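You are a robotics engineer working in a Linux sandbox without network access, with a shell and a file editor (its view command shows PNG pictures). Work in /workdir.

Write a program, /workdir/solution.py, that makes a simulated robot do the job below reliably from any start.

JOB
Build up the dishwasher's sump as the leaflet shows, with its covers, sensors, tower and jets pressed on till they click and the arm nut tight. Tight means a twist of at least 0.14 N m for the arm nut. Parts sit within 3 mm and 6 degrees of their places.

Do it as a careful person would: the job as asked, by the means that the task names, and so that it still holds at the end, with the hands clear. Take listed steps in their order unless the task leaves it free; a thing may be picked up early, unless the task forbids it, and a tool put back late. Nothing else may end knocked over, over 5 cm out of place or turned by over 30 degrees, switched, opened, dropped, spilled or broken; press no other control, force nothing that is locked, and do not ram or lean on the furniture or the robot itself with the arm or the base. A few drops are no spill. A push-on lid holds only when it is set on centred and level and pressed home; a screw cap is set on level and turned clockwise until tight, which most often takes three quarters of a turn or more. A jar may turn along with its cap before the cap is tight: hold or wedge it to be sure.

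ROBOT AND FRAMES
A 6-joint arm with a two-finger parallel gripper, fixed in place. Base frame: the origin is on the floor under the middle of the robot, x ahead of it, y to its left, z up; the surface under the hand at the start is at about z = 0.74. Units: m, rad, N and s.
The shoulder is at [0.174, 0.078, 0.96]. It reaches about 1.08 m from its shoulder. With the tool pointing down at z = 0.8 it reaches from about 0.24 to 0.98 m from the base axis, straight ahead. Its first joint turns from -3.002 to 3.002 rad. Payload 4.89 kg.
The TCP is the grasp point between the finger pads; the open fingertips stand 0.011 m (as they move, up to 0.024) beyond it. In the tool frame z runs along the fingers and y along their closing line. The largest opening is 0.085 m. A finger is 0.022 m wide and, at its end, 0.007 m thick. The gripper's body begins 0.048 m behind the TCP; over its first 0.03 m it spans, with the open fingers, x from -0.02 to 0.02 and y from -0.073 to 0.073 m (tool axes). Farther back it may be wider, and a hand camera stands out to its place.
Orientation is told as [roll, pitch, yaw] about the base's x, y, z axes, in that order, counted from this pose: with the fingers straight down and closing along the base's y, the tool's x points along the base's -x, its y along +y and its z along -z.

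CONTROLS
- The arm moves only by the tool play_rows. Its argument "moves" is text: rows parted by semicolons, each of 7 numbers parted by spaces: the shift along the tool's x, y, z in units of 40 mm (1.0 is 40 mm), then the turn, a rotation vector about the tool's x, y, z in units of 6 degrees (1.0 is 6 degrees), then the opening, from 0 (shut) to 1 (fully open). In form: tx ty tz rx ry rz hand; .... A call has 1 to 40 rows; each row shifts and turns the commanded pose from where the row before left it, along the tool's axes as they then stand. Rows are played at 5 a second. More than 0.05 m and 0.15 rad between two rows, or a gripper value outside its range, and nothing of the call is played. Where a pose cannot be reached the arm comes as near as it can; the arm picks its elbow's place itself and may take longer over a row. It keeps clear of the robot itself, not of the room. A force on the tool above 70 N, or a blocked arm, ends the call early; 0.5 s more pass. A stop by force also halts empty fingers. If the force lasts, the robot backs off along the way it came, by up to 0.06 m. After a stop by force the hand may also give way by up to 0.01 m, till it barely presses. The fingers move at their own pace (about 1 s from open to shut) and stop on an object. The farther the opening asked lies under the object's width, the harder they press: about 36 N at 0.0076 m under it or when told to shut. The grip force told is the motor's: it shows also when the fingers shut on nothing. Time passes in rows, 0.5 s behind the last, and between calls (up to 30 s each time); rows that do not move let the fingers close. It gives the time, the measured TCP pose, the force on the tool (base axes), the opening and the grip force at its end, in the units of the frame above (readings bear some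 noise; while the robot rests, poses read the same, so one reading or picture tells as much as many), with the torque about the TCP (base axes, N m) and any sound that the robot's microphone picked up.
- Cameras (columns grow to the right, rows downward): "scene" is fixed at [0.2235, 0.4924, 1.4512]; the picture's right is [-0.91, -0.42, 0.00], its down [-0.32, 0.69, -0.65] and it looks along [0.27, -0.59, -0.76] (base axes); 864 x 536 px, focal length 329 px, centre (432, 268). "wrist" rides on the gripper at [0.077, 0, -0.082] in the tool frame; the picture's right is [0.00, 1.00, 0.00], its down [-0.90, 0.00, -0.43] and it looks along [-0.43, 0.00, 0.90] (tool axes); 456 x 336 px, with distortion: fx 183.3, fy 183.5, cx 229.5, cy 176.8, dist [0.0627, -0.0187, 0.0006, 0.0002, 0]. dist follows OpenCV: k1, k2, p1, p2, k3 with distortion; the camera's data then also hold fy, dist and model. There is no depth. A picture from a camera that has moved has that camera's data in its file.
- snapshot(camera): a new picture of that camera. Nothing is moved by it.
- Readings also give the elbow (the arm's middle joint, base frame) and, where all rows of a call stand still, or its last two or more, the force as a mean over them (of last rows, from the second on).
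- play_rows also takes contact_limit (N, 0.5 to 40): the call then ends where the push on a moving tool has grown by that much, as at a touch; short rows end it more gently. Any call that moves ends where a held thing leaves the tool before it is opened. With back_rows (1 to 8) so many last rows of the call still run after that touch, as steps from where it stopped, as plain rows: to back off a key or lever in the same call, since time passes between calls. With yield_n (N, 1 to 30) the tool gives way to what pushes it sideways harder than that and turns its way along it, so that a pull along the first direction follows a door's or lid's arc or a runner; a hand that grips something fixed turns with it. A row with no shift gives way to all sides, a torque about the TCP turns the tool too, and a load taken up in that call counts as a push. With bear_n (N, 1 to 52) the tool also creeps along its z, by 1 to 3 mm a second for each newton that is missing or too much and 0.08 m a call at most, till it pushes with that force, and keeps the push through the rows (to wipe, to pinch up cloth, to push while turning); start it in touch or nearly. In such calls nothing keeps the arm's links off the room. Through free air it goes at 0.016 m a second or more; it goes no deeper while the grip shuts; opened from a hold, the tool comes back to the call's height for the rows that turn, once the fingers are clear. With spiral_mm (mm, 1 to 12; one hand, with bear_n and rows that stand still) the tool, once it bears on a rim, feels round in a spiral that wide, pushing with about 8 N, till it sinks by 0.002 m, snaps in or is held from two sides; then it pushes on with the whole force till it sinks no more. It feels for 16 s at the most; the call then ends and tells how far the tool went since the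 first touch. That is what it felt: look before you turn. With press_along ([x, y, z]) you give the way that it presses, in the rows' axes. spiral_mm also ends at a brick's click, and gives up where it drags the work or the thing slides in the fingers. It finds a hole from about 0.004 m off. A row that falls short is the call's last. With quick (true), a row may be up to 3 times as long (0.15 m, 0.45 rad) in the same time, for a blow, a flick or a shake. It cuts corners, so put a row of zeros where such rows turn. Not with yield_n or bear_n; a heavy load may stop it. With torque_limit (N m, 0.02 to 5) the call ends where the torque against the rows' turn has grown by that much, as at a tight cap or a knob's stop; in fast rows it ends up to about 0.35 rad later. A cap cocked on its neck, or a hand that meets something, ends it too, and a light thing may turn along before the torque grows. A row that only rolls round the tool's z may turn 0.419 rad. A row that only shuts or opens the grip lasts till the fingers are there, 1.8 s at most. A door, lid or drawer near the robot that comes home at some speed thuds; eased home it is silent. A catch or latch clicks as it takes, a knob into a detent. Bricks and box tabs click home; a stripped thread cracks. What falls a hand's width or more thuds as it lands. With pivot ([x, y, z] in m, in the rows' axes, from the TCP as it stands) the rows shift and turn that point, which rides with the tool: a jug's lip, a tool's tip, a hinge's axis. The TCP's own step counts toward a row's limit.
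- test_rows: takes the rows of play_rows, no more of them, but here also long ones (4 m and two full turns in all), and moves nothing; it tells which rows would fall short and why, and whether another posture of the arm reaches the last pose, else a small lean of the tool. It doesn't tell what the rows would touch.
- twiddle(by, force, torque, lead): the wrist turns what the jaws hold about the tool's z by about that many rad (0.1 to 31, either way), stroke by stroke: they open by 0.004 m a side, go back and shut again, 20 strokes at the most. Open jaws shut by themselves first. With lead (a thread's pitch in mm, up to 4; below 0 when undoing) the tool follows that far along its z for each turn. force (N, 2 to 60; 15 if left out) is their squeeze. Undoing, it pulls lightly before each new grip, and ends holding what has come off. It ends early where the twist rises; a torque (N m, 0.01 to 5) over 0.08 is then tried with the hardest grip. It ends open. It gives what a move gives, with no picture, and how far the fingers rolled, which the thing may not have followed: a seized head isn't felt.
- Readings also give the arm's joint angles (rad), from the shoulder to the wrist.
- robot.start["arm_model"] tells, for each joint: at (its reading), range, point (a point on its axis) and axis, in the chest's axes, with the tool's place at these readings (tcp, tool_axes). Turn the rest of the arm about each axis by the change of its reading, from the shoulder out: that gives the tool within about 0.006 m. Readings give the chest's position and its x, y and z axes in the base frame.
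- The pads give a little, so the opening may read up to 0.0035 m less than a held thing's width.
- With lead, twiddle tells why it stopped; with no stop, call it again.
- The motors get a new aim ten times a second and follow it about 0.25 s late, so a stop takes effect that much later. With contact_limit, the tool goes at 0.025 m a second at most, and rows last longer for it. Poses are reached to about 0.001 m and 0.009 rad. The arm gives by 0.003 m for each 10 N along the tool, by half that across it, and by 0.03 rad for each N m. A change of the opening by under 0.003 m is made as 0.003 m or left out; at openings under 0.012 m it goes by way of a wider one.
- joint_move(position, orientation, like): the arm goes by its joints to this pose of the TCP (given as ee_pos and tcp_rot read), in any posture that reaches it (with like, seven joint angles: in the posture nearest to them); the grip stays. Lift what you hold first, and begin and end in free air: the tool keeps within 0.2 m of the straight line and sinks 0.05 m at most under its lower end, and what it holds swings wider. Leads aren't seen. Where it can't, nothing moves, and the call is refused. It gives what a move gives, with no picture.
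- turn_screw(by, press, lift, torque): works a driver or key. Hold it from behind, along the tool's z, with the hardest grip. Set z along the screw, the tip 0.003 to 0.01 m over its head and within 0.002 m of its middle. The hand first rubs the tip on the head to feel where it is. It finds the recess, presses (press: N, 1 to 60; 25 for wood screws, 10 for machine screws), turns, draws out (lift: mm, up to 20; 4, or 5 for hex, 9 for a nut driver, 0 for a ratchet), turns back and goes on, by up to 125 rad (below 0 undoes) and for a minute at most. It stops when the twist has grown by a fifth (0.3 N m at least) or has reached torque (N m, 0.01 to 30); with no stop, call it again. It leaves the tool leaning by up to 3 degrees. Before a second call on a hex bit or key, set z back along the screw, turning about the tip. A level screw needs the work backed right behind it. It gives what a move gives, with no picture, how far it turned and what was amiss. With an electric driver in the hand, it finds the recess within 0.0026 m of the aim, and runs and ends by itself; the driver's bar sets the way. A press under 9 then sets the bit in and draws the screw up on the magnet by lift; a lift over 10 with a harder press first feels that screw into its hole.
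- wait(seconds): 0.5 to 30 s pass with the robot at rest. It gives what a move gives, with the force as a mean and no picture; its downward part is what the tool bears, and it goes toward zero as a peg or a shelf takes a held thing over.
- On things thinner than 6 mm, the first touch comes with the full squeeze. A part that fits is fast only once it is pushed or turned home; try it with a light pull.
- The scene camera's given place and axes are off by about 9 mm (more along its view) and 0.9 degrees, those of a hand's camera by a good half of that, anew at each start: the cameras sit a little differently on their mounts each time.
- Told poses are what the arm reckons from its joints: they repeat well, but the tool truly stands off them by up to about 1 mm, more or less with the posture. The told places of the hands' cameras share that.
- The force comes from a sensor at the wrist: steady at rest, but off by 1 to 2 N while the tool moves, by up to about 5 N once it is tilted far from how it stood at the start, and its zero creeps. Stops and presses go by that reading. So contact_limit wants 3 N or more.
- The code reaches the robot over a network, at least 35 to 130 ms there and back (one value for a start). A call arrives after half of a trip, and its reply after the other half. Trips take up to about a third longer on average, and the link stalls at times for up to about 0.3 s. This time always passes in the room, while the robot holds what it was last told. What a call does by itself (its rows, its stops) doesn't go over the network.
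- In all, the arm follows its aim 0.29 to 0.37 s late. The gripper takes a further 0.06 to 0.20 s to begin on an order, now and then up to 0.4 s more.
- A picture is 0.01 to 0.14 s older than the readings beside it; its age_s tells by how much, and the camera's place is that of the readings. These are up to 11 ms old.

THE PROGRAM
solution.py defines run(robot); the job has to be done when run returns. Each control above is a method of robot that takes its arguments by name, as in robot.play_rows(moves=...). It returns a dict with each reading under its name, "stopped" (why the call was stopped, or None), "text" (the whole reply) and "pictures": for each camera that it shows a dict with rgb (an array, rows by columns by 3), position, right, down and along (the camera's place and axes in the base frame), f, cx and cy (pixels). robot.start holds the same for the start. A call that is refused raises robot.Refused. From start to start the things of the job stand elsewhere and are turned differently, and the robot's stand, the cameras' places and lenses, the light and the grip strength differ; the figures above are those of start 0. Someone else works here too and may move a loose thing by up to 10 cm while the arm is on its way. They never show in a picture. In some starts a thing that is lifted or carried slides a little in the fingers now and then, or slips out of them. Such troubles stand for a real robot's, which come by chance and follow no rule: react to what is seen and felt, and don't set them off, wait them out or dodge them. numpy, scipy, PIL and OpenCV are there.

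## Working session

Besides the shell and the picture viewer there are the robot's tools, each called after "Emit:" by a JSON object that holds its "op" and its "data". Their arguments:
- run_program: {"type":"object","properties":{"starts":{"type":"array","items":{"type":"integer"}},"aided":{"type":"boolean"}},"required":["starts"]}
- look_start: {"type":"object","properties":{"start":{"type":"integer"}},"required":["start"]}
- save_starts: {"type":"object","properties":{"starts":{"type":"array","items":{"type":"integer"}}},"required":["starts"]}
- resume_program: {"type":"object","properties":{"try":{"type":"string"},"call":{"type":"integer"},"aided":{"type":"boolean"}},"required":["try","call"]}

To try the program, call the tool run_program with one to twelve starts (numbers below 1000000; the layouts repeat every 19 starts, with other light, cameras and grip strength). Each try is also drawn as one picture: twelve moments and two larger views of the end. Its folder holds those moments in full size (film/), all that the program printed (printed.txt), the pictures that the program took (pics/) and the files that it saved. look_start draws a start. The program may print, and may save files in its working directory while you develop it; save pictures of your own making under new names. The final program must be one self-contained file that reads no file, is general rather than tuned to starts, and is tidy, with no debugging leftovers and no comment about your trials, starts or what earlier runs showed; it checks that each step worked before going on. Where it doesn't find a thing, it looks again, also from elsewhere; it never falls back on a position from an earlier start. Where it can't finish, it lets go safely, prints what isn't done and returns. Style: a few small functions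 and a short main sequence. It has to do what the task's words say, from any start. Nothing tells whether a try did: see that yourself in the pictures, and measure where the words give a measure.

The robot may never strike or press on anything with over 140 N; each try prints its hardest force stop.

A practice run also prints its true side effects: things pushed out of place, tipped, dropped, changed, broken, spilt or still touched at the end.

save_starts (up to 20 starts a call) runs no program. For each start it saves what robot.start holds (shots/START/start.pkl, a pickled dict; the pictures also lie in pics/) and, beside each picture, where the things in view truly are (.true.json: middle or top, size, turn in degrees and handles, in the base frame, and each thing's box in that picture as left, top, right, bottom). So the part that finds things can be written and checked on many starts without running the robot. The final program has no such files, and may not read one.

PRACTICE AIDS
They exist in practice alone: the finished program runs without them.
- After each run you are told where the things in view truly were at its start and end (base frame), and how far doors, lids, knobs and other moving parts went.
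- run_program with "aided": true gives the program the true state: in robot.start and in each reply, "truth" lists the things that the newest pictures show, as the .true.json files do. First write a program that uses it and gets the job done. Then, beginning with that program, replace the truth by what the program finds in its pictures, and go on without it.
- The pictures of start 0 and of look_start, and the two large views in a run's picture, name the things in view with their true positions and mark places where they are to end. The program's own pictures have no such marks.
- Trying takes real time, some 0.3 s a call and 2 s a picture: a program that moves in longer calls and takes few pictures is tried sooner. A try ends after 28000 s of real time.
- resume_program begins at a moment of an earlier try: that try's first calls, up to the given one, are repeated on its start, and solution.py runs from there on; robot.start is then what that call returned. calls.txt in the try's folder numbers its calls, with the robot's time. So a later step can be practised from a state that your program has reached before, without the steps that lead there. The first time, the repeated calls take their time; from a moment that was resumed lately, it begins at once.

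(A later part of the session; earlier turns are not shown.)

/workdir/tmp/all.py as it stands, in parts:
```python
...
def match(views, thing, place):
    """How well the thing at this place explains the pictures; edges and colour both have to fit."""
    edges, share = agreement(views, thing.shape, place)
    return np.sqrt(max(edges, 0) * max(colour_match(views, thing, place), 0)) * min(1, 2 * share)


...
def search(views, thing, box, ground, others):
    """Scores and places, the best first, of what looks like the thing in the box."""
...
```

Emit:
{"op": "run_program", "data": {"starts": [0,1,2,4,5,6,7,8,9,10,11,12], "aided": true}}

```text
start 0: the program ran to its end; ended at 493 s after 294 calls; force stops 0; side effects: none; picture: runs/014_start0/film.png
truly, at the start (base frame, m): dishwasher sump middle [0.648, 0.182, 0.767], turned -87.0 degrees; check valve middle [0.612, -0.233, 0.757], turned 26.0 degrees; drain rotor middle [0.73, -0.028, 0.758], turned -90.0 degrees; flood float middle [0.664, -0.013, 0.754], turned 49.0 degrees; diverter gear middle [0.824, -0.283, 0.744], turned 13.0 degrees; diverter disc middle [0.818, -0.145, 0.751], turned -90.0 degrees; fine filter middle [0.671, 0.481, 0.768], turned -109.0 degrees; flat screen middle [0.805, 0.44, 0.758], turned -90.0 degrees; coarse filter middle [0.685, 0.398, 0.766], turned -90.0 degrees; arm bearing middle [0.59, 0.519, 0.747], turned 93.0 degrees; short spray arm middle [0.71, 0.568, 0.755], turned 0.0 degrees; valve cap middle [0.767, -0.32, 0.75], turned -39.0 degrees; drain cover middle [0.727, -0.111, 0.754], turned 169.0 degrees; float stop middle [0.668, -0.299, 0.747], turned 151.0 degrees; soil sensor middle [0.708, -0.231, 0.757], turned -3.0 degrees; heat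 probe middle [0.72, -0.19, 0.751], turned 80.0 degrees
truly, at the end (base frame, m): dishwasher sump middle [0.648, 0.182, 0.767], turned -87.0 degrees; flood float middle [0.719, 0.15, 0.77], turned 51.0 degrees; fine filter middle [0.644, 0.258, 0.785], turned -106.0 degrees; flat screen middle [0.645, 0.225, 0.802], turned -87.0 degrees; coarse filter middle [0.675, 0.328, 0.768], turned 105.0 degrees; arm bearing middle [0.59, 0.519, 0.747], turned 93.0 degrees; short spray arm middle [0.71, 0.568, 0.755], turned 0.0 degrees; valve cap middle [0.682, 0.084, 0.782], turned -40.0 degrees; drain cover middle [0.604, 0.092, 0.783], turned 169.0 degrees; float stop middle [0.719, 0.15, 0.792], turned 156.0 degrees; soil sensor middle [0.576, 0.174, 0.775], turned 0.0 degrees; heat probe middle [0.573, 0.239, 0.777], turned 139.0 degrees; spray tower middle [0.648, 0.182, 0.816], turned -87.0 degrees; arm nut middle [0.592, 0.44, 0.751], turned -90.0 degrees; end jet middle [0.606, -0.074, 0.75], turned -115.0 degrees; blue filter tray middle [0.71, 0.48, 0.746], turned -90.0 degrees
sim 493 wall 2114 coarse filter: the fingers met something on the way down
coarse filter: the fingers met something on the way down
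coarse filter: the fingers met something on the way down
coarse filter: the fingers met something on the way down
coarse filter: the fingers met something on the way down
Stopped: the coarse filter could not be fitted. Not fitted: coarse filter, arm bearing, spray arm, arm nut, first end jet, second end jet.

start 1: the program ran to its end; ended at 929 s after 539 calls; force stops 0; side effects: none; picture: runs/014_start1/film.png
truly, at the start (base frame, m): dishwasher sump middle [0.742, 0.284, 0.767], turned -85.0 degrees; check valve middle [0.78, -0.035, 0.757], turned -139.0 degrees; drain rotor middle [0.816, 0.085, 0.758], turned 19.0 degrees; flood float middle [0.755, 0.065, 0.754], turned -90.0 degrees; diverter gear middle [0.918, -0.117, 0.748], turned -90.0 degrees; diverter disc middle [0.918, -0.045, 0.751], turned -90.0 degrees; fine filter middle [0.785, 0.585, 0.768], turned -90.0 degrees; flat screen middle [0.905, 0.54, 0.758], turned -90.0 degrees; coarse filter middle [0.785, 0.498, 0.766], turned -90.0 degrees; arm bearing middle [0.718, 0.597, 0.747], turned 76.0 degrees; short spray arm middle [0.81, 0.668, 0.755], turned 0.0 degrees; valve cap middle [0.91, -0.205, 0.75], turned 49.0 degrees; drain cover middle [0.83, 0.005, 0.754], turned -90.0 degrees; float stop middle [0.854, -0.205, 0.747], turned -148.0 degrees; soil sensor middle [0.726, -0.054, 0.757], turned -134.0 degrees; heat probe middle [0.793, -0.072, 0.751], turned -91.0 degrees
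truly, at the end (base frame, m): dishwasher sump middle [0.742, 0.284, 0.767], turned -85.0 degrees; flood float middle [0.815, 0.254, 0.77], turned -85.0 degrees; flat screen middle [0.738, 0.326, 0.802], turned -86.0 degrees; coarse filter middle [0.736, 0.358, 0.805], turned -86.0 degrees; short spray arm middle [0.742, 0.284, 0.846], turned 80.0 degrees; valve cap middle [0.781, 0.187, 0.782], turned 50.0 degrees; drain cover middle [0.702, 0.192, 0.783], turned -85.0 degrees; float stop middle [0.815, 0.254, 0.792], turned -144.0 degrees; soil sensor middle [0.671, 0.273, 0.775], turned -144.0 degrees; heat probe middle [0.665, 0.338, 0.776], turned -83.0 degrees; spray tower middle [0.742, 0.284, 0.818], turned -102.0 degrees; arm nut middle [0.742, 0.284, 0.859], turned -19.0 degrees; end jet middle [0.718, 0.151, 0.856], turned 20.0 degrees; end jet middle [0.69, -0.015, 0.75], turned -90.0 degrees; blue filter tray middle [0.81, 0.58, 0.746], turned -90.0 degrees
sim 928 wall 3902 first end jet: it is nowhere to be seen
first end jet: it is nowhere to be seen
first end jet: it is nowhere to be seen
first end jet: it is nowhere to be seen
first end jet: it is nowhere to be seen
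Stopped: the first end jet could not be fitted. Not fitted: first end jet, second end jet.

start 2: the program ran to its end; ended at 634 s after 402 calls; force stops 0; side effects: none; picture: runs/014_start2/film.png
truly, at the start (base frame, m): dishwasher sump middle [0.656, 0.188, 0.767], turned -95.0 degrees; check valve middle [0.613, -0.173, 0.757], turned -75.0 degrees; drain rotor middle [0.73, -0.028, 0.758], turned -90.0 degrees; flood float middle [0.655, -0.035, 0.754], turned -90.0 degrees; diverter gear middle [0.818, -0.217, 0.748], turned -90.0 degrees; diverter disc middle [0.818, -0.145, 0.751], turned -90.0 degrees; fine filter middle [0.681, 0.488, 0.768], turned -89.0 degrees; flat screen middle [0.802, 0.445, 0.758], turned -89.0 degrees; coarse filter middle [0.708, 0.391, 0.766], turned -112.0 degrees; arm bearing middle [0.604, 0.368, 0.747], turned -105.0 degrees; short spray arm middle [0.705, 0.572, 0.755], turned 1.0 degrees; valve cap middle [0.683, -0.204, 0.754], turned -106.0 degrees; drain cover middle [0.73, -0.095, 0.754], turned -90.0 degrees; float stop middle [0.732, -0.312, 0.747], turned 168.0 degrees; soil sensor middle [0.722, -0.146, 0.757], turned 89.0 degrees; heat probe middle [0.618, -0.296, 0.747], turned -110.0 degrees
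truly, at the end (base frame, m): dishwasher sump middle [0.656, 0.187, 0.767], turned -95.0 degrees; flood float middle [0.723, 0.144, 0.77], turned -96.0 degrees; fine filter middle [0.663, 0.263, 0.785], turned -94.0 degrees; flat screen middle [0.66, 0.229, 0.801], turned -95.0 degrees; coarse filter middle [0.664, 0.264, 0.805], turned -95.0 degrees; short spray arm middle [0.655, 0.186, 0.845], turned 140.0 degrees; valve cap middle [0.676, 0.085, 0.782], turned -112.0 degrees; drain cover middle [0.6, 0.104, 0.783], turned -96.0 degrees; float stop middle [0.722, 0.145, 0.792], turned 162.0 degrees; soil sensor middle [0.584, 0.189, 0.775], turned 83.0 degrees; heat probe middle [0.59, 0.254, 0.776], turned -101.0 degrees; spray tower middle [0.656, 0.187, 0.816], turned -170.0 degrees; arm nut middle [0.656, 0.187, 0.861], turned 65.0 degrees; end jet middle [0.612, -0.062, 0.75], turned -130.0 degrees; end jet middle [0.59, -0.115, 0.75], turned -90.0 degrees; sump leaflet middle [0.982, 0.215, 0.873], turned -89.0 degrees
sim 634 wall 5771 Stopped: the nut does not come tight. Not fitted: arm nut, first end jet, second end jet.

start 4: the program ran to its end; ended at 653 s after 394 calls; force stops 1, the hardest at 70 N; side effects: none; picture: runs/014_start4/film.png
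truly, at the start (base frame, m): dishwasher sump middle [0.628, 0.384, 0.767], turned -93.0 degrees; check valve middle [0.629, 0.069, 0.757], turned -119.0 degrees; drain rotor middle [0.73, 0.172, 0.758], turned -90.0 degrees; flood float middle [0.603, 0.165, 0.754], turned 102.0 degrees; diverter gear middle [0.818, -0.017, 0.748], turned -90.0 degrees; diverter disc middle [0.818, 0.055, 0.751], turned -90.0 degrees; fine filter middle [0.685, 0.685, 0.768], turned -90.0 degrees; flat screen middle [0.805, 0.64, 0.758], turned -90.0 degrees; coarse filter middle [0.685, 0.598, 0.766], turned -90.0 degrees; arm bearing middle [0.628, 0.566, 0.747], turned 9.0 degrees; short spray arm middle [0.71, 0.768, 0.755], turned 0.0 degrees; valve cap middle [0.701, -0.103, 0.75], turned -30.0 degrees; drain cover middle [0.73, 0.105, 0.754], turned -90.0 degrees; float stop middle [0.62, -0.008, 0.751], turned -177.0 degrees; soil sensor middle [0.698, -0.002, 0.757], turned -53.0 degrees; heat probe middle [0.621, -0.081, 0.747], turned -46.0 degrees
truly, at the end (base frame, m): dishwasher sump middle [0.628, 0.384, 0.767], turned -93.0 degrees; flood float middle [0.697, 0.345, 0.77], turned 100.0 degrees; fine filter middle [0.632, 0.46, 0.785], turned -93.0 degrees; flat screen middle [0.631, 0.427, 0.802], turned -92.0 degrees; coarse filter middle [0.632, 0.461, 0.805], turned -93.0 degrees; short spray arm middle [0.628, 0.384, 0.845], turned -7.0 degrees; valve cap middle [0.654, 0.283, 0.782], turned -33.0 degrees; drain cover middle [0.576, 0.298, 0.783], turned -87.0 degrees; float stop middle [0.697, 0.345, 0.792], turned -179.0 degrees; soil sensor middle [0.556, 0.382, 0.775], turned -56.0 degrees; heat probe middle [0.559, 0.447, 0.776], turned -62.0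 degrees; spray tower middle [0.628, 0.384, 0.816], turned -139.0 degrees; arm nut middle [0.628, 0.384, 0.86], turned -8.0 degrees; end jet middle [0.563, 0.218, 0.746], turned -134.0 degrees; end jet middle [0.59, 0.085, 0.75], turned -90.0 degrees; sump leaflet middle [0.982, 0.448, 0.873], turned -90.0 degrees
sim 653 wall 4355 Stopped: the nut does not come tight. Not fitted: arm nut, first end jet, second end jet.

start 5: the program ran to its end; ended at 710 s after 479 calls; force stops 0; side effects: none; picture: runs/014_start5/film.png
truly, at the start (base frame, m): dishwasher sump middle [0.668, 0.274, 0.767], turned -86.0 degrees; check valve middle [0.653, -0.173, 0.753], turned 13.0 degrees; drain rotor middle [0.73, 0.072, 0.758], turned -90.0 degrees; flood float middle [0.655, 0.065, 0.754], turned -90.0 degrees; diverter gear middle [0.771, -0.201, 0.744], turned 170.0 degrees; diverter disc middle [0.818, -0.045, 0.751], turned -90.0 degrees; fine filter middle [0.685, 0.585, 0.768], turned -90.0 degrees; flat screen middle [0.805, 0.54, 0.758], turned -90.0 degrees; coarse filter middle [0.685, 0.498, 0.766], turned -90.0 degrees; arm bearing middle [0.592, 0.6, 0.747], turned -90.0 degrees; short spray arm middle [0.71, 0.668, 0.755], turned 0.0 degrees; valve cap middle [0.717, -0.202, 0.75], turned 85.0 degrees; drain cover middle [0.73, -0.03, 0.754], turned 9.0 degrees; float stop middle [0.709, -0.133, 0.751], turned -56.0 degrees; soil sensor middle [0.608, -0.162, 0.753], turned -22.0 degrees; heat probe middle [0.639, -0.23, 0.747], turned -42.0 degrees
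truly, at the end (base frame, m): dishwasher sump middle [0.668, 0.274, 0.767], turned -86.0 degrees; flood float middle [0.739, 0.243, 0.77], turned -86.0 degrees; fine filter middle [0.662, 0.35, 0.785], turned -86.0 degrees; flat screen middle [0.665, 0.318, 0.802], turned -86.0 degrees; coarse filter middle [0.662, 0.35, 0.805], turned -86.0 degrees; short spray arm middle [0.668, 0.275, 0.846], turned -31.0 degrees; valve cap middle [0.705, 0.176, 0.782], turned 89.0 degrees; drain cover middle [0.626, 0.183, 0.783], turned -3.0 degrees; soil sensor middle [0.596, 0.264, 0.775], turned -18.0 degrees; spray tower middle [0.668, 0.274, 0.818], turned -55.0 degrees; arm nut middle [0.668, 0.274, 0.864], turned 144.0 degrees; end jet middle [0.635, 0.023, 0.75], turned 172.0 degrees; end jet middle [0.59, -0.015, 0.75], turned -90.0 degrees; sump leaflet middle [0.987, 0.267, 0.873], turned -92.0 degrees; blue valve tray middle [0.71, -0.02, 0.747], turned -90.0 degrees; blue filter tray middle [0.71, 0.58, 0.746], turned -90.0 degrees
sim 710 wall 7430 Stopped: the nut does not come tight. Not fitted: arm nut, first end jet, second end jet.

start 6: the program ran to its end; ended at 898 s after 514 calls; force stops 0; side effects: none; picture: runs/014_start6/film.png
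truly, at the start (base frame, m): dishwasher sump middle [0.668, 0.279, 0.767], turned 12.0 degrees; check valve middle [0.78, -0.06, 0.757], turned -90.0 degrees; drain rotor middle [0.78, 0.072, 0.758], turned -90.0 degrees; flood float middle [0.654, 0.052, 0.754], turned 175.0 degrees; diverter gear middle [0.868, -0.117, 0.748], turned -90.0 degrees; diverter disc middle [0.868, -0.045, 0.751], turned -90.0 degrees; fine filter middle [0.735, 0.585, 0.768], turned -90.0 degrees; flat screen middle [0.855, 0.54, 0.758], turned -90.0 degrees; coarse filter middle [0.735, 0.498, 0.766], turned -90.0 degrees; arm bearing middle [0.626, 0.589, 0.747], turned -46.0 degrees; short spray arm middle [0.76, 0.668, 0.755], turned 0.0 degrees; valve cap middle [0.753, -0.114, 0.754], turned -40.0 degrees; drain cover middle [0.78, 0.005, 0.754], turned -90.0 degrees; float stop middle [0.67, -0.046, 0.751], turned 81.0 degrees; soil sensor middle [0.689, -0.109, 0.757], turned 54.0 degrees; heat probe middle [0.815, -0.241, 0.747], turned -146.0 degrees
truly, at the end (base frame, m): dishwasher sump middle [0.668, 0.279, 0.767], turned 12.0 degrees; flood float middle [0.689, 0.355, 0.77], turned 171.0 degrees; fine filter middle [0.595, 0.263, 0.785], turned -96.0 degrees; flat screen middle [0.627, 0.27, 0.802], turned 12.0 degrees; coarse filter middle [0.595, 0.264, 0.805], turned 9.0 degrees; short spray arm middle [0.669, 0.278, 0.846], turned 13.0 degrees; valve cap middle [0.76, 0.329, 0.782], turned -44.0 degrees; drain cover middle [0.764, 0.25, 0.783], turned -93.0 degrees; float stop middle [0.689, 0.355, 0.792], turned 77.0 degrees; soil sensor middle [0.688, 0.209, 0.775], turned 51.0 degrees; heat probe middle [0.625, 0.196, 0.777], turned -137.0 degrees;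 arm nut middle [0.669, 0.279, 0.859], turned -111.0 degrees; end jet middle [0.668, 0.124, 0.746], turned 68.0 degrees; end jet middle [0.787, 0.307, 0.857], turned 41.0 degrees; blue filter tray middle [0.76, 0.58, 0.746], turned -90.0 degrees
sim 898 wall 3820 first end jet: it is nowhere to be seen
first end jet: it is nowhere to be seen
first end jet: it is nowhere to be seen
first end jet: it is nowhere to be seen
first end jet: it is nowhere to be seen
Stopped: the first end jet could not be fitted. Not fitted: first end jet, second end jet.

start 7: the program ran to its end; ended at 681 s after 370 calls; force stops 0; side effects: none; picture: runs/014_start7/film.png
truly, at the start (base frame, m): dishwasher sump middle [0.655, 0.197, 0.767], turned 168.0 degrees; check valve middle [0.857, -0.307, 0.753], turned 171.0 degrees; drain rotor middle [0.78, -0.028, 0.758], turned -90.0 degrees; flood float middle [0.705, -0.035, 0.754], turned -90.0 degrees; diverter gear middle [0.868, -0.217, 0.748], turned -90.0 degrees; diverter disc middle [0.868, -0.145, 0.751], turned -90.0 degrees; fine filter middle [0.766, 0.491, 0.768], turned -91.0 degrees; flat screen middle [0.855, 0.44, 0.758], turned -90.0 degrees; coarse filter middle [0.735, 0.398, 0.766], turned -90.0 degrees; short spray arm middle [0.76, 0.568, 0.755], turned 0.0 degrees; valve cap middle [0.669, -0.284, 0.75], turned 29.0 degrees; drain cover middle [0.78, -0.095, 0.754], turned -90.0 degrees; float stop middle [0.718, -0.202, 0.751], turned 109.0 degrees; soil sensor middle [0.665, -0.169, 0.757], turned 54.0 degrees; heat probe middle [0.726, -0.15, 0.751], turned 28.0 degrees; spray tower middle [0.865, -0.048, 0.788], turned -90.0 degrees
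truly, at the end (base frame, m): dishwasher sump middle [0.655, 0.197, 0.767], turned 168.0 degrees; flood float middle [0.605, 0.135, 0.77], turned -87.0 degrees; fine filter middle [0.73, 0.181, 0.785], turned -88.0 degrees; flat screen middle [0.855, 0.44, 0.758], turned -90.0 degrees; coarse filter middle [0.735, 0.398, 0.766], turned -90.0 degrees; short spray arm middle [0.76, 0.568, 0.755], turned 0.0 degrees; valve cap middle [0.551, 0.188, 0.783], turned 32.0 degrees; drain cover middle [0.579, 0.262, 0.783], turned -87.0 degrees; float stop middle [0.606, 0.136, 0.792], turned 112.0 degrees; soil sensor middle [0.665, 0.269, 0.775], turned 57.0 degrees; heat probe middle [0.729, 0.256, 0.776], turned -10.0 degrees; spray tower middle [0.655, 0.197, 0.816], turned -87.0 degrees; arm nut middle [0.659, 0.454, 0.751], turned 124.0 degrees; end jet middle [0.632, -0.024, 0.75], turned 107.0 degrees; end jet middle [0.64, -0.115, 0.75], turned -90.0 degrees; sump leaflet middle [1.03, 0.182, 0.873], turned -90.0 degrees
sim 681 wall 2658 flat screen: the hand has no room to take it
flat screen: the hand has no room to take it
flat screen: the hand has no room to take it
flat screen: the hand has no room to take it
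flat screen: it does not stay where it was seen
Stopped: the flat screen could not be fitted. Not fitted: flat screen, coarse filter, arm bearing, spray arm, arm nut, first end jet, second end jet.

start 8: the program ran to its end; ended at 633 s after 399 calls; force stops 0; side effects: none; picture: runs/014_start8/film.png
truly, at the start (base frame, m): dishwasher sump middle [0.682, 0.179, 0.767], turned -94.0 degrees; check valve middle [0.82, -0.295, 0.753], turned -81.0 degrees; drain rotor middle [0.772, -0.013, 0.758], turned -31.0 degrees; flood float middle [0.705, -0.035, 0.754], turned -90.0 degrees; diverter gear middle [0.868, -0.217, 0.748], turned -90.0 degrees; diverter disc middle [0.868, -0.145, 0.751], turned -90.0 degrees; fine filter middle [0.735, 0.485, 0.768], turned -90.0 degrees; flat screen middle [0.855, 0.44, 0.758], turned -90.0 degrees; coarse filter middle [0.762, 0.388, 0.766], turned 80.0 degrees; arm bearing middle [0.66, 0.472, 0.747], turned -62.0 degrees; short spray arm middle [0.76, 0.568, 0.755], turned 0.0 degrees; valve cap middle [0.695, -0.277, 0.75], turned 78.0 degrees; drain cover middle [0.78, -0.095, 0.754], turned -90.0 degrees; float stop middle [0.86, -0.327, 0.747], turned -21.0 degrees; soil sensor middle [0.74, -0.148, 0.757], turned 72.0 degrees; heat probe middle [0.706, -0.338, 0.747], turned -137.0 degrees
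truly, at the end (base frame, m): dishwasher sump middle [0.682, 0.179, 0.767], turned -94.0 degrees; flood float middle [0.75, 0.138, 0.77], turned -81.0 degrees; fine filter middle [0.689, 0.255, 0.785], turned -94.0 degrees; flat screen middle [0.685, 0.223, 0.802], turned -94.0 degrees; coarse filter middle [0.762, 0.388, 0.766], turned 80.0 degrees; arm bearing middle [0.66, 0.472, 0.747], turned -62.0 degrees; short spray arm middle [0.76, 0.568, 0.755], turned 0.0 degrees; valve cap middle [0.705, 0.077, 0.782], turned 88.0 degrees; drain cover middle [0.628, 0.095, 0.783], turned -95.0 degrees; float stop middle [0.749, 0.138, 0.792], turned -25.0 degrees; soil sensor middle [0.61, 0.18, 0.775], turned 68.0 degrees; spray tower middle [0.682, 0.179, 0.816], turned -94.0 degrees; arm nut middle [0.69, 0.369, 0.751], turned 133.0 degrees; end jet middle [0.64, -0.06, 0.75], turned -90.0 degrees; end jet middle [0.64, -0.115, 0.75], turned -90.0 degrees; blue filter tray middle [0.76, 0.48, 0.746], turned -90.0 degrees
sim 633 wall 2499 flat screen: it is nowhere to be seen
flat screen: it is nowhere to be seen
flat screen: it is nowhere to be seen
flat screen: it is nowhere to be seen
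flat screen: it is nowhere to be seen
Stopped: the flat screen could not be fitted. Not fitted: flat screen, coarse filter, arm bearing, spray arm, arm nut, first end jet, second end jet.

start 9: the program ran to its end; ended at 1037 s after 625 calls; force stops 0; side effects: none; picture: runs/014_start9/film.png
truly, at the start (base frame, m): dishwasher sump middle [0.746, 0.18, 0.767], turned 91.0 degrees; check valve middle [0.819, -0.191, 0.757], turned 5.0 degrees; drain rotor middle [0.842, -0.006, 0.758], turned 114.0 degrees; flood float middle [0.719, -0.014, 0.754], turned -174.0 degrees; diverter gear middle [0.918, -0.217, 0.748], turned -90.0 degrees; diverter disc middle [0.918, -0.145, 0.751], turned -90.0 degrees; fine filter middle [0.775, 0.484, 0.768], turned -90.0 degrees; flat screen middle [0.895, 0.44, 0.758], turned -90.0 degrees; coarse filter middle [0.776, 0.397, 0.766], turned -90.0 degrees; arm bearing middle [0.837, 0.378, 0.747], turned -11.0 degrees; short spray arm middle [0.8, 0.568, 0.755], turned 0.0 degrees; valve cap middle [0.788, -0.317, 0.75], turned -132.0 degrees; drain cover middle [0.83, -0.095, 0.754], turned -90.0 degrees; float stop middle [0.711, -0.186, 0.751], turned 84.0 degrees; soil sensor middle [0.89, -0.346, 0.753], turned -114.0 degrees; heat probe middle [0.72, -0.232, 0.751], turned 29.0 degrees
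truly, at the end (base frame, m): dishwasher sump middle [0.746, 0.18, 0.767], turned 91.0 degrees; flood float middle [0.675, 0.215, 0.77], turned -172.0 degrees; flat screen middle [0.745, 0.137, 0.801], turned 90.0 degrees; short spray arm middle [0.745, 0.18, 0.845], turned -98.0 degrees; valve cap middle [0.714, 0.28, 0.782], turned -131.0 degrees; drain cover middle [0.792, 0.269, 0.783], turned -89.0 degrees; float stop middle [0.675, 0.215, 0.792], turned 83.0 degrees; spray tower middle [0.745, 0.181, 0.816], turned -131.0 degrees; end jet middle [0.762, 0.301, 0.856], turned -86.0 degrees; blue filter tray middle [0.8, 0.48, 0.746], turned -90.0 degrees
sim 1037 wall 6158 first end jet: it is nowhere to be seen
first end jet: it is nowhere to be seen
first end jet: it is nowhere to be seen
first end jet: it is nowhere to be seen
first end jet: it is nowhere to be seen
Stopped: the first end jet could not be fitted. Not fitted: first end jet, second end jet.

start 10: the program ran to its end; ended at 717 s after 427 calls; force stops 0; side effects: none; picture: runs/014_start10/film.png
truly, at the start (base frame, m): dishwasher sump middle [0.67, 0.33, 0.767], turned -90.0 degrees; check valve middle [0.705, -0.18, 0.753], turned 5.0 degrees; drain rotor middle [0.73, 0.122, 0.758], turned -90.0 degrees; flood float middle [0.624, 0.091, 0.754], turned 114.0 degrees; diverter gear middle [0.818, -0.067, 0.748], turned -90.0 degrees; diverter disc middle [0.818, 0.005, 0.751], turned -90.0 degrees; fine filter middle [0.672, 0.636, 0.768], turned -123.0 degrees; flat screen middle [0.805, 0.59, 0.758], turned -90.0 degrees; coarse filter middle [0.685, 0.548, 0.766], turned -90.0 degrees; arm bearing middle [0.592, 0.65, 0.747], turned -90.0 degrees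; short spray arm middle [0.71, 0.718, 0.755], turned 0.0 degrees; valve cap middle [0.628, -0.19, 0.75], turned -137.0 degrees; drain cover middle [0.713, 0.039, 0.754], turned 131.0 degrees; float stop middle [0.735, -0.089, 0.751], turned -109.0 degrees; soil sensor middle [0.78, -0.168, 0.753], turned 57.0 degrees; heat probe middle [0.63, -0.125, 0.747], turned 41.0 degrees
truly, at the end (base frame, m): dishwasher sump middle [0.67, 0.33, 0.767], turned -90.0 degrees; fine filter middle [0.67, 0.406, 0.785], turned -124.0 degrees; flat screen middle [0.67, 0.372, 0.802], turned -91.0 degrees; coarse filter middle [0.685, 0.548, 0.766], turned -90.0 degrees; arm bearing middle [0.592, 0.65, 0.747], turned -90.0 degrees; short spray arm middle [0.71, 0.718, 0.755], turned 0.0 degrees; drain cover middle [0.622, 0.242, 0.783], turned 131.0 degrees; soil sensor middle [0.598, 0.325, 0.775], turned 57.0 degrees; heat probe middle [0.598, 0.39, 0.776], turned 42.0 degrees; spray tower middle [0.67, 0.33, 0.816], turned -90.0 degrees; arm nut middle [0.586, 0.567, 0.751], turned -152.0 degrees; end jet middle [0.583, 0.171, 0.746], turned -155.0 degrees; blue filter tray middle [0.71, 0.63, 0.746], turned -90.0 degrees
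sim 717 wall 2853 flat screen: it is nowhere to be seen
flat screen: it is nowhere to be seen
flat screen: it is nowhere to be seen
flat screen: it is nowhere to be seen
flat screen: it is nowhere to be seen
Stopped: the flat screen could not be fitted. Not fitted: flat screen, coarse filter, arm bearing, spray arm, arm nut, first end jet, second end jet.

start 11: the program ran to its end; ended at 830 s after 506 calls; force stops 0; side effects: none; picture: runs/014_start11/film.png
truly, at the start (base frame, m): dishwasher sump middle [0.675, 0.335, 0.767], turned -98.0 degrees; check valve middle [0.71, 0.057, 0.757], turned -105.0 degrees; drain rotor middle [0.779, 0.137, 0.758], turned -109.0 degrees; flood float middle [0.72, 0.123, 0.754], turned 33.0 degrees; diverter gear middle [0.868, -0.067, 0.748], turned -90.0 degrees; diverter disc middle [0.868, 0.005, 0.751], turned -90.0 degrees; fine filter middle [0.735, 0.635, 0.768], turned -90.0 degrees; flat screen middle [0.855, 0.59, 0.758], turned -90.0 degrees; coarse filter middle [0.735, 0.548, 0.766], turned -90.0 degrees; arm bearing middle [0.667, 0.629, 0.747], turned -36.0 degrees; short spray arm middle [0.76, 0.718, 0.755], turned 0.0 degrees; valve cap middle [0.661, -0.009, 0.754], turned 39.0 degrees; drain cover middle [0.78, 0.055, 0.754], turned -90.0 degrees; float stop middle [0.886, -0.157, 0.747], turned 138.0 degrees; soil sensor middle [0.724, -0.172, 0.753], turned 13.0 degrees; heat probe middle [0.73, -0.009, 0.751], turned 60.0 degrees
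truly, at the end (base frame, m): dishwasher sump middle [0.675, 0.335, 0.767], turned -98.0 degrees; fine filter middle [0.685, 0.409, 0.785], turned -80.0 degrees; flat screen middle [0.681, 0.378, 0.802], turned -98.0 degrees; short spray arm middle [0.675, 0.336, 0.846], turned 75.0 degrees; soil sensor middle [0.603, 0.34, 0.775], turned 21.0 degrees; heat probe middle [0.612, 0.404, 0.776], turned 81.0 degrees; blue filter tray middle [0.76, 0.63, 0.746], turned -90.0 degrees
sim 830 wall 3586 first end jet: it is nowhere to be seen
first end jet: it is nowhere to be seen
first end jet: it is nowhere to be seen
first end jet: it is nowhere to be seen
first end jet: it is nowhere to be seen
Stopped: the first end jet could not be fitted. Not fitted: first end jet, second end jet.

start 12: the program ran to its end; ended at 698 s after 393 calls; force stops 0; side effects: none; picture: runs/014_start12/film.png
truly, at the start (base frame, m): dishwasher sump middle [0.66, 0.327, 0.767], turned -87.0 degrees; check valve middle [0.608, -0.181, 0.753], turned -131.0 degrees; drain rotor middle [0.715, 0.13, 0.758], turned 97.0 degrees; flood float middle [0.655, 0.115, 0.754], turned -90.0 degrees; diverter gear middle [0.818, -0.067, 0.748], turned -90.0 degrees; diverter disc middle [0.818, 0.005, 0.751], turned -90.0 degrees; fine filter middle [0.685, 0.635, 0.768], turned -90.0 degrees; flat screen middle [0.805, 0.59, 0.758], turned -90.0 degrees; coarse filter middle [0.685, 0.548, 0.766], turned -90.0 degrees; arm bearing middle [0.605, 0.545, 0.747], turned -68.0 degrees; short spray arm middle [0.71, 0.718, 0.755], turned 0.0 degrees; valve cap middle [0.685, -0.192, 0.75], turned -96.0 degrees; drain cover middle [0.721, 0.057, 0.754], turned 145.0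 degrees; float stop middle [0.711, -0.012, 0.751], turned 107.0 degrees; soil sensor middle [0.799, -0.159, 0.753], turned -77.0 degrees; heat probe middle [0.743, -0.138, 0.747], turned -93.0 degrees
truly, at the end (base frame, m): dishwasher sump middle [0.658, 0.326, 0.767], turned -87.0 degrees; flood float middle [0.73, 0.294, 0.77], turned -87.0 degrees; fine filter middle [0.656, 0.402, 0.785], turned -87.0 degrees; flat screen middle [0.658, 0.369, 0.802], turned -89.0 degrees; coarse filter middle [0.655, 0.403, 0.805], turned -87.0 degrees; short spray arm middle [0.658, 0.327, 0.846], turned -22.0 degrees; valve cap middle [0.694, 0.228, 0.782], turned -93.0 degrees; drain cover middle [0.615, 0.236, 0.783], turned 148.0 degrees; float stop middle [0.73, 0.294, 0.792], turned 110.0 degrees; soil sensor middle [0.587, 0.317, 0.775], turned -74.0 degrees; heat probe middle [0.583, 0.382, 0.776], turned -101.0 degrees; spray tower middle [0.658, 0.326, 0.818], turned -80.0 degrees; arm nut middle [0.658, 0.326, 0.861], turned -100.0 degrees; end jet middle [0.595, 0.149, 0.75], turned -160.0 degrees; end jet middle [0.59, 0.035, 0.75], turned -90.0 degrees; sump leaflet middle [0.989, 0.357, 0.873], turned -91.0 degrees
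sim 698 wall 6049 Stopped: the nut does not come tight. Not fitted: arm nut, first end jet, second end jet.
```

```bash
cd /workdir; cat > tmp/brief.py <<'E'
import sys,re,itertools
for run in sys.argv[1:]:
    out=[]; cur=''
    for l in open(f'/workdir/runs/{run}/log.txt'):
        l=l.rstrip()
        k=re.match(r'  grip ([a-z ]+?) \[',l)
        if k: cur=k.group(1)
        n=re.match(r'   #(\d+)',l)
        if n: call=n.group(1)
        h=re.search(r'heard: ([^|]*)',l)
        if h and h.group(1).strip()!='snap': out.append(f'#{call} [{cur}] {h.group(1).strip()}')
        if 'passed its limit' in l: out.append(f'#{call} [{cur}] FORCE')
        if not l.startswith(' '): out.append((f'#{call} ' if 'nowhere' not in l else '')+l[:60])
        k=re.match(r'  lowered ([a-z ]+?) (\(.*\)) 5 ',l)
        if k and k.group(2)!='(0, 0)': out.append(f'{k.group(1)} search')
        k=re.match(r'  close ([a-z ]+?) (\S+) .* shift \[(.*)\]',l)
        if k and (float(k.group(2))<0.3 or max(abs(float(x)) for x in k.group(3).split())>3.5): out.append(f'#{call} moved {k.group(1)}')
    print(run,' | '.join(k+(f' x{n}' if n>1 else '') for k,n in ((k,len(list(g))) for k,g in itertools.groupby(out))))
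E
python tmp/brief.py $(cd runs; ls -d 014*)
```

```text
Traceback (most recent call last):
  File "/workdir/tmp/brief.py", line 17, in <module>
    if k and (float(k.group(2))<0.3 or max(abs(float(x)) for x in k.group(3).split())>3.5): out.append(f'#{call} moved {k.group(1)}')
              ~~~~~^^^^^^^^^^^^
ValueError: could not convert string to float: 'float'
```

```bash
cd /workdir; cat tmp/brief.py; cat log.sh; cat build.sh; wc -l src/*.py; ls runs | tail -30
```

```text
import sys,re,itertools
for run in sys.argv[1:]:
    out=[]; cur=''
    for l in open(f'/workdir/runs/{run}/log.txt'):
        l=l.rstrip()
        k=re.match(r'  grip ([a-z ]+?) \[',l)
        if k: cur=k.group(1)
        n=re.match(r'   #(\d+)',l)
        if n: call=n.group(1)
        h=re.search(r'heard: ([^|]*)',l)
        if h and h.group(1).strip()!='snap': out.append(f'#{call} [{cur}] {h.group(1).strip()}')
        if 'passed its limit' in l: out.append(f'#{call} [{cur}] FORCE')
        if not l.startswith(' '): out.append((f'#{call} ' if 'nowhere' not in l else '')+l[:60])
        k=re.match(r'  lowered ([a-z ]+?) (\(.*\)) 5 ',l)
        if k and k.group(2)!='(0, 0)': out.append(f'{k.group(1)} search')
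        k=re.match(r'  close ([a-z ]+?) (\S+) .* shift \[(.*)\]',l)
        if k and (float(k.group(2))<0.3 or max(abs(float(x)) for x in k.group(3).split())>3.5): out.append(f'#{call} moved {k.group(1)}')
    print(run,' | '.join(k+(f' x{n}' if n>1 else '') for k,n in ((k,len(list(g))) for k,g in itertools.groupby(out))))
R=${1:-$(ls -d runs/*|tail -1)}; sed 's/stopped in row/ST/; s/mean force: \[[^]]*\]//; s/the force on the tool changed by as much as was asked//; s/; the commanded pose now lies.*got//' $R/log.txt | cut -c1-${2:-200}
#!/bin/sh
cd /workdir
cat src/0_head.py src/1_shapes.py src/1b_parts.py src/2_vision.py src/2b_search.py src/3_arm.py src/4_plan.py src/5_cell.py src/6_steps.py > tmp/all.py
if [ "$1" = final ]; then grep -v '# dev$' tmp/all.py > solution.py; else cat tmp/all.py $1 src/dev.py > solution.py; fi
python -m py_compile solution.py && wc -l solution.py
   70 src/0_head.py
  119 src/1_shapes.py
   81 src/1b_parts.py
  224 src/2_vision.py
  150 src/2b_search.py
  119 src/3_arm.py
  113 src/4_plan.py
  150 src/5_cell.py
  364 src/6_steps.py
   60 src/dev.py
 1450 total
009_start0
010_start0
011_start10
011_start11
011_start12
011_start13
011_start14
011_start16
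011_start18
011_start2
011_start3
011_start4
011_start5
011_start8
012_start0
013_start0
013_start10
013_start3
014_start0
014_start1
014_start10
014_start11
014_start12
014_start2
014_start4
014_start5
014_start6
014_start7
014_start8
014_start9
```

```bash
cd /workdir; cat src/0_head.py src/3_arm.py
```

```text
"""Builds up the dishwasher sump with the wrist camera and the force sensor.

Lengths are in mm with z counted from the table top, angles in degrees. A hand pose is
(x, y, z, yaw, lean): the closing line stays level, and a positive lean raises the camera.
"""
from contextlib import suppress
from dataclasses import dataclass, replace
from functools import cached_property, lru_cache
from itertools import product

import cv2
import numpy as np
from scipy.optimize import least_squares
from scipy.spatial.transform import Rotation

TABLE = np.array([0.0, 0.0, 740.0])
SHOULDER = np.array([60.0, 0.0, 220.0])
GIVE = np.array([0.12, 0.12, 0.4])  # mm that the hand is told to go on into a contact for each N
FAST, SLOW = 42.0, 12.0  # mm a row
FULL_GAP = 85.0
WOOD = (1.175, 1.0, 0.79)
NUT, SPRAY_ARM, TOWER = "arm nut", "spray arm", "spray tower"
CLEAR_MATCH, POOR_MATCH = 0.55, 0.3
ROUND_ABOUT = [(0, 0), (1.7, 0), (-1.7, 0), (0, 1.6), (0, -1.6), (3.4, 0), (-3.4, 0), (5, 0), (-5, 0)]


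class Trouble(Exception):
    """A step did not work out and may be tried anew."""


class Failure(Exception):
    """The job can't be finished."""


# ---------------------------------------------------------------- frames

def frame(x=0.0, y=0.0, z=0.0, yaw=0.0, pitch=0.0):
    c, s, k, t = np.cos(np.radians(yaw)), np.sin(np.radians(yaw)), np.cos(np.radians(pitch)), np.sin(np.radians(pitch))
    return np.array([[c * k, -s, c * t, x], [s * k, c, s * t, y], [-t, 0, k, z], [0, 0, 0, 1]])


def hand_frame(pose):
    return frame(*pose) @ np.diag([-1.0, 1.0, -1.0, 1.0])


def pose_of(tool):
    """The hand pose of a tool frame."""
    yaw = np.degrees(np.arctan2(-tool[0, 1], tool[1, 1]))
    return np.array([*tool[:3, 3], yaw, np.degrees(np.arctan2(tool[2, 0], -tool[2, 2]))])


def carry(place, points):
    return points @ place[:3, :3].T + place[:3, 3]


def heading(place):
    return np.degrees(np.arctan2(-place[0, 1], place[1, 1]))


def wrap(angle, period=360.0):
    return (angle + period / 2) % period - period / 2


def apart(pose, other):
    return np.abs(np.append(pose[:3] - other[:3], wrap(pose[3:] - other[3:])))


def raised(pose, z):
    return np.array([pose[0], pose[1], z, pose[3], pose[4]])


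# ---------------------------------------------------------------- arm

def posture(pose):
    """How far the arm is stretched (1 is the most that is used), its first and last joint, and its wrist's housings."""
    tool = hand_frame(pose)
    along = tool[:3, 2]
    wrist = tool[:3, 3] - 242 * along - SHOULDER
    first = np.arctan2(wrist[1], wrist[0]) - np.arcsin(134 / np.hypot(*wrist[:2]))
    side = np.array([-np.sin(first), np.cos(first), 0])
    out = np.array([-along[2] * side[1], along[2] * side[0], along[0] * side[1] - along[1] * side[0]])
    out /= np.linalg.norm(out)
    last = np.arctan2(out @ tool[:3, 1], -out @ tool[:3, 0])
    housings = np.array([wrist, wrist - 100 * out, wrist - 100 * out - 134 * side])
    return np.linalg.norm(housings[2]) / 803, np.degrees(first), np.degrees(last), housings + SHOULDER


def reachable(pose):
    stretch, _, last, _ = posture(pose)
    return stretch <= 1 and abs(last) <= 166


def within_reach(pose):
    """The pose, drawn towards the robot as far as the arm needs it."""
    pose = np.array(pose, float)
    while posture(pose)[0] > 1.005:
        pose[:2] *= 0.997
    return pose


class Arm:
    def __init__(self, robot):
        self.robot = robot
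        self.opening, self.clicked, self.popped = FULL_GAP, False, False
        self.read(robot.start)
        self.aim, self.unloaded = self.tool, self.force

    def read(self, reply):
        self.tool = np.eye(4)
        self.tool[:3, :3] = Rotation.from_euler("xyz", reply["tcp_rot"]).as_matrix() * (-1, 1, -1)
        self.tool[:3, 3] = np.array(reply["ee_pos"]) * 1000 - TABLE
        self.pose = pose_of(self.tool)
        self.gap = reply["finger_gap"] * 1000
        self.force, self.twist = np.array(reply["force"]), reply["wrist_torque"][2]
        self.joints = np.degrees(reply["joint angles"])
        self.stopped = reply["stopped"]
        heard = reply["text"].partition("heard")[2]
        self.clicked |= "snap" in heard or "click" in heard
        self.popped |= "pop" in heard

    def play(self, rows, **options):
        """Plays rows of (shift in mm, turn in degrees, opening in mm); tells whether all were played."""
        for batch in np.split(np.array(rows, float), range(40, len(rows), 40)):
            moves = ";".join(" ".join(f"{value:.5f}" for value in row) for row in batch / (40, 40, 40, 6, 6, 6, FULL_GAP))
            self.read(self.robot.play_rows(moves=moves, **options))
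            for row in batch:
                self.aim = self.aim @ nudged(np.eye(4), row[:6])
            if self.stopped or "bear_n" in options:
                self.aim = self.tool
            if self.stopped and "left the tool" in self.stopped:
                raise Trouble("it slipped out of the fingers")
            if self.stopped:
                return False
        return True

    def rows_through(self, legs):
        """Rows along straight legs (pose, mm a row), turning the way that the last joint allows."""
        rows, tool, start, roll = [], self.aim, pose_of(self.aim), self.joints[0] - self.joints[-1]
        for pose, step in legs:
            _, first, last, _ = posture(pose)
            way = pose - start
            way[3] = first - last - roll + wrap(way[3] - (first - last - roll))
            count = int(max(1, np.ceil(np.linalg.norm(way[:3]) / step), np.ceil(np.hypot(*way[3:]) / 8.2)))
            for i in range(1, count + 1):
                between = hand_frame(within_reach(start + way * i / count))
                rows.append([*change_between(tool, between), self.opening])
                tool = between
            start, roll = pose, first - last
        return rows

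    def move(self, *legs):
        """Moves through free air and comes to rest. The aim is drawn towards the readings, which wander round it."""
        if not self.play(self.rows_through(legs) + [self.row()]):
            raise Trouble(f"a move ended early: {self.stopped}")
        self.aim = self.aim @ nudged(np.eye(4), 0.3 * change_between(self.aim, self.tool))
        self.unloaded = self.force

    def row(self, shift=(0, 0, 0), roll=0.0):
        return [*shift @ self.tool[:3, :3], 0, 0, roll, self.opening]

    def feel_down(self, pose, force=5.0):
        """Goes straight over the pose and slowly down to it; tells whether it touched something on the way."""
        legs = [(raised(pose, max(self.pose[2] - 1, pose[2])), 4), (pose, 4)]
        touched = not self.play(self.rows_through(legs), contact_limit=force)
        if touched and "row's line" in self.stopped:
            self.aim = hand_frame(raised(pose, self.pose[2]))
        return touched

    def load(self):
        return self.force - self.unloaded

    def bear(self, push):
        """Takes one step towards pressing straight down with that force."""
        return self.play([self.row(np.maximum(self.load() - (0, 0, push), -13) * GIVE / 3)] * 3)

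    def press(self, push):
        """Presses down until that force is reached or something clicks, then eases off."""
        for _ in range(7):
            if self.clicked or self.load()[2] > push - 3 or not self.bear(push):
                break
        self.ease()

    def ease(self):
        if np.linalg.norm(self.load()) > 5:
            self.bear(2)

    def grip(self, opening):
        self.opening = float(np.clip(opening, 0, FULL_GAP))
        self.play([self.row()])
```

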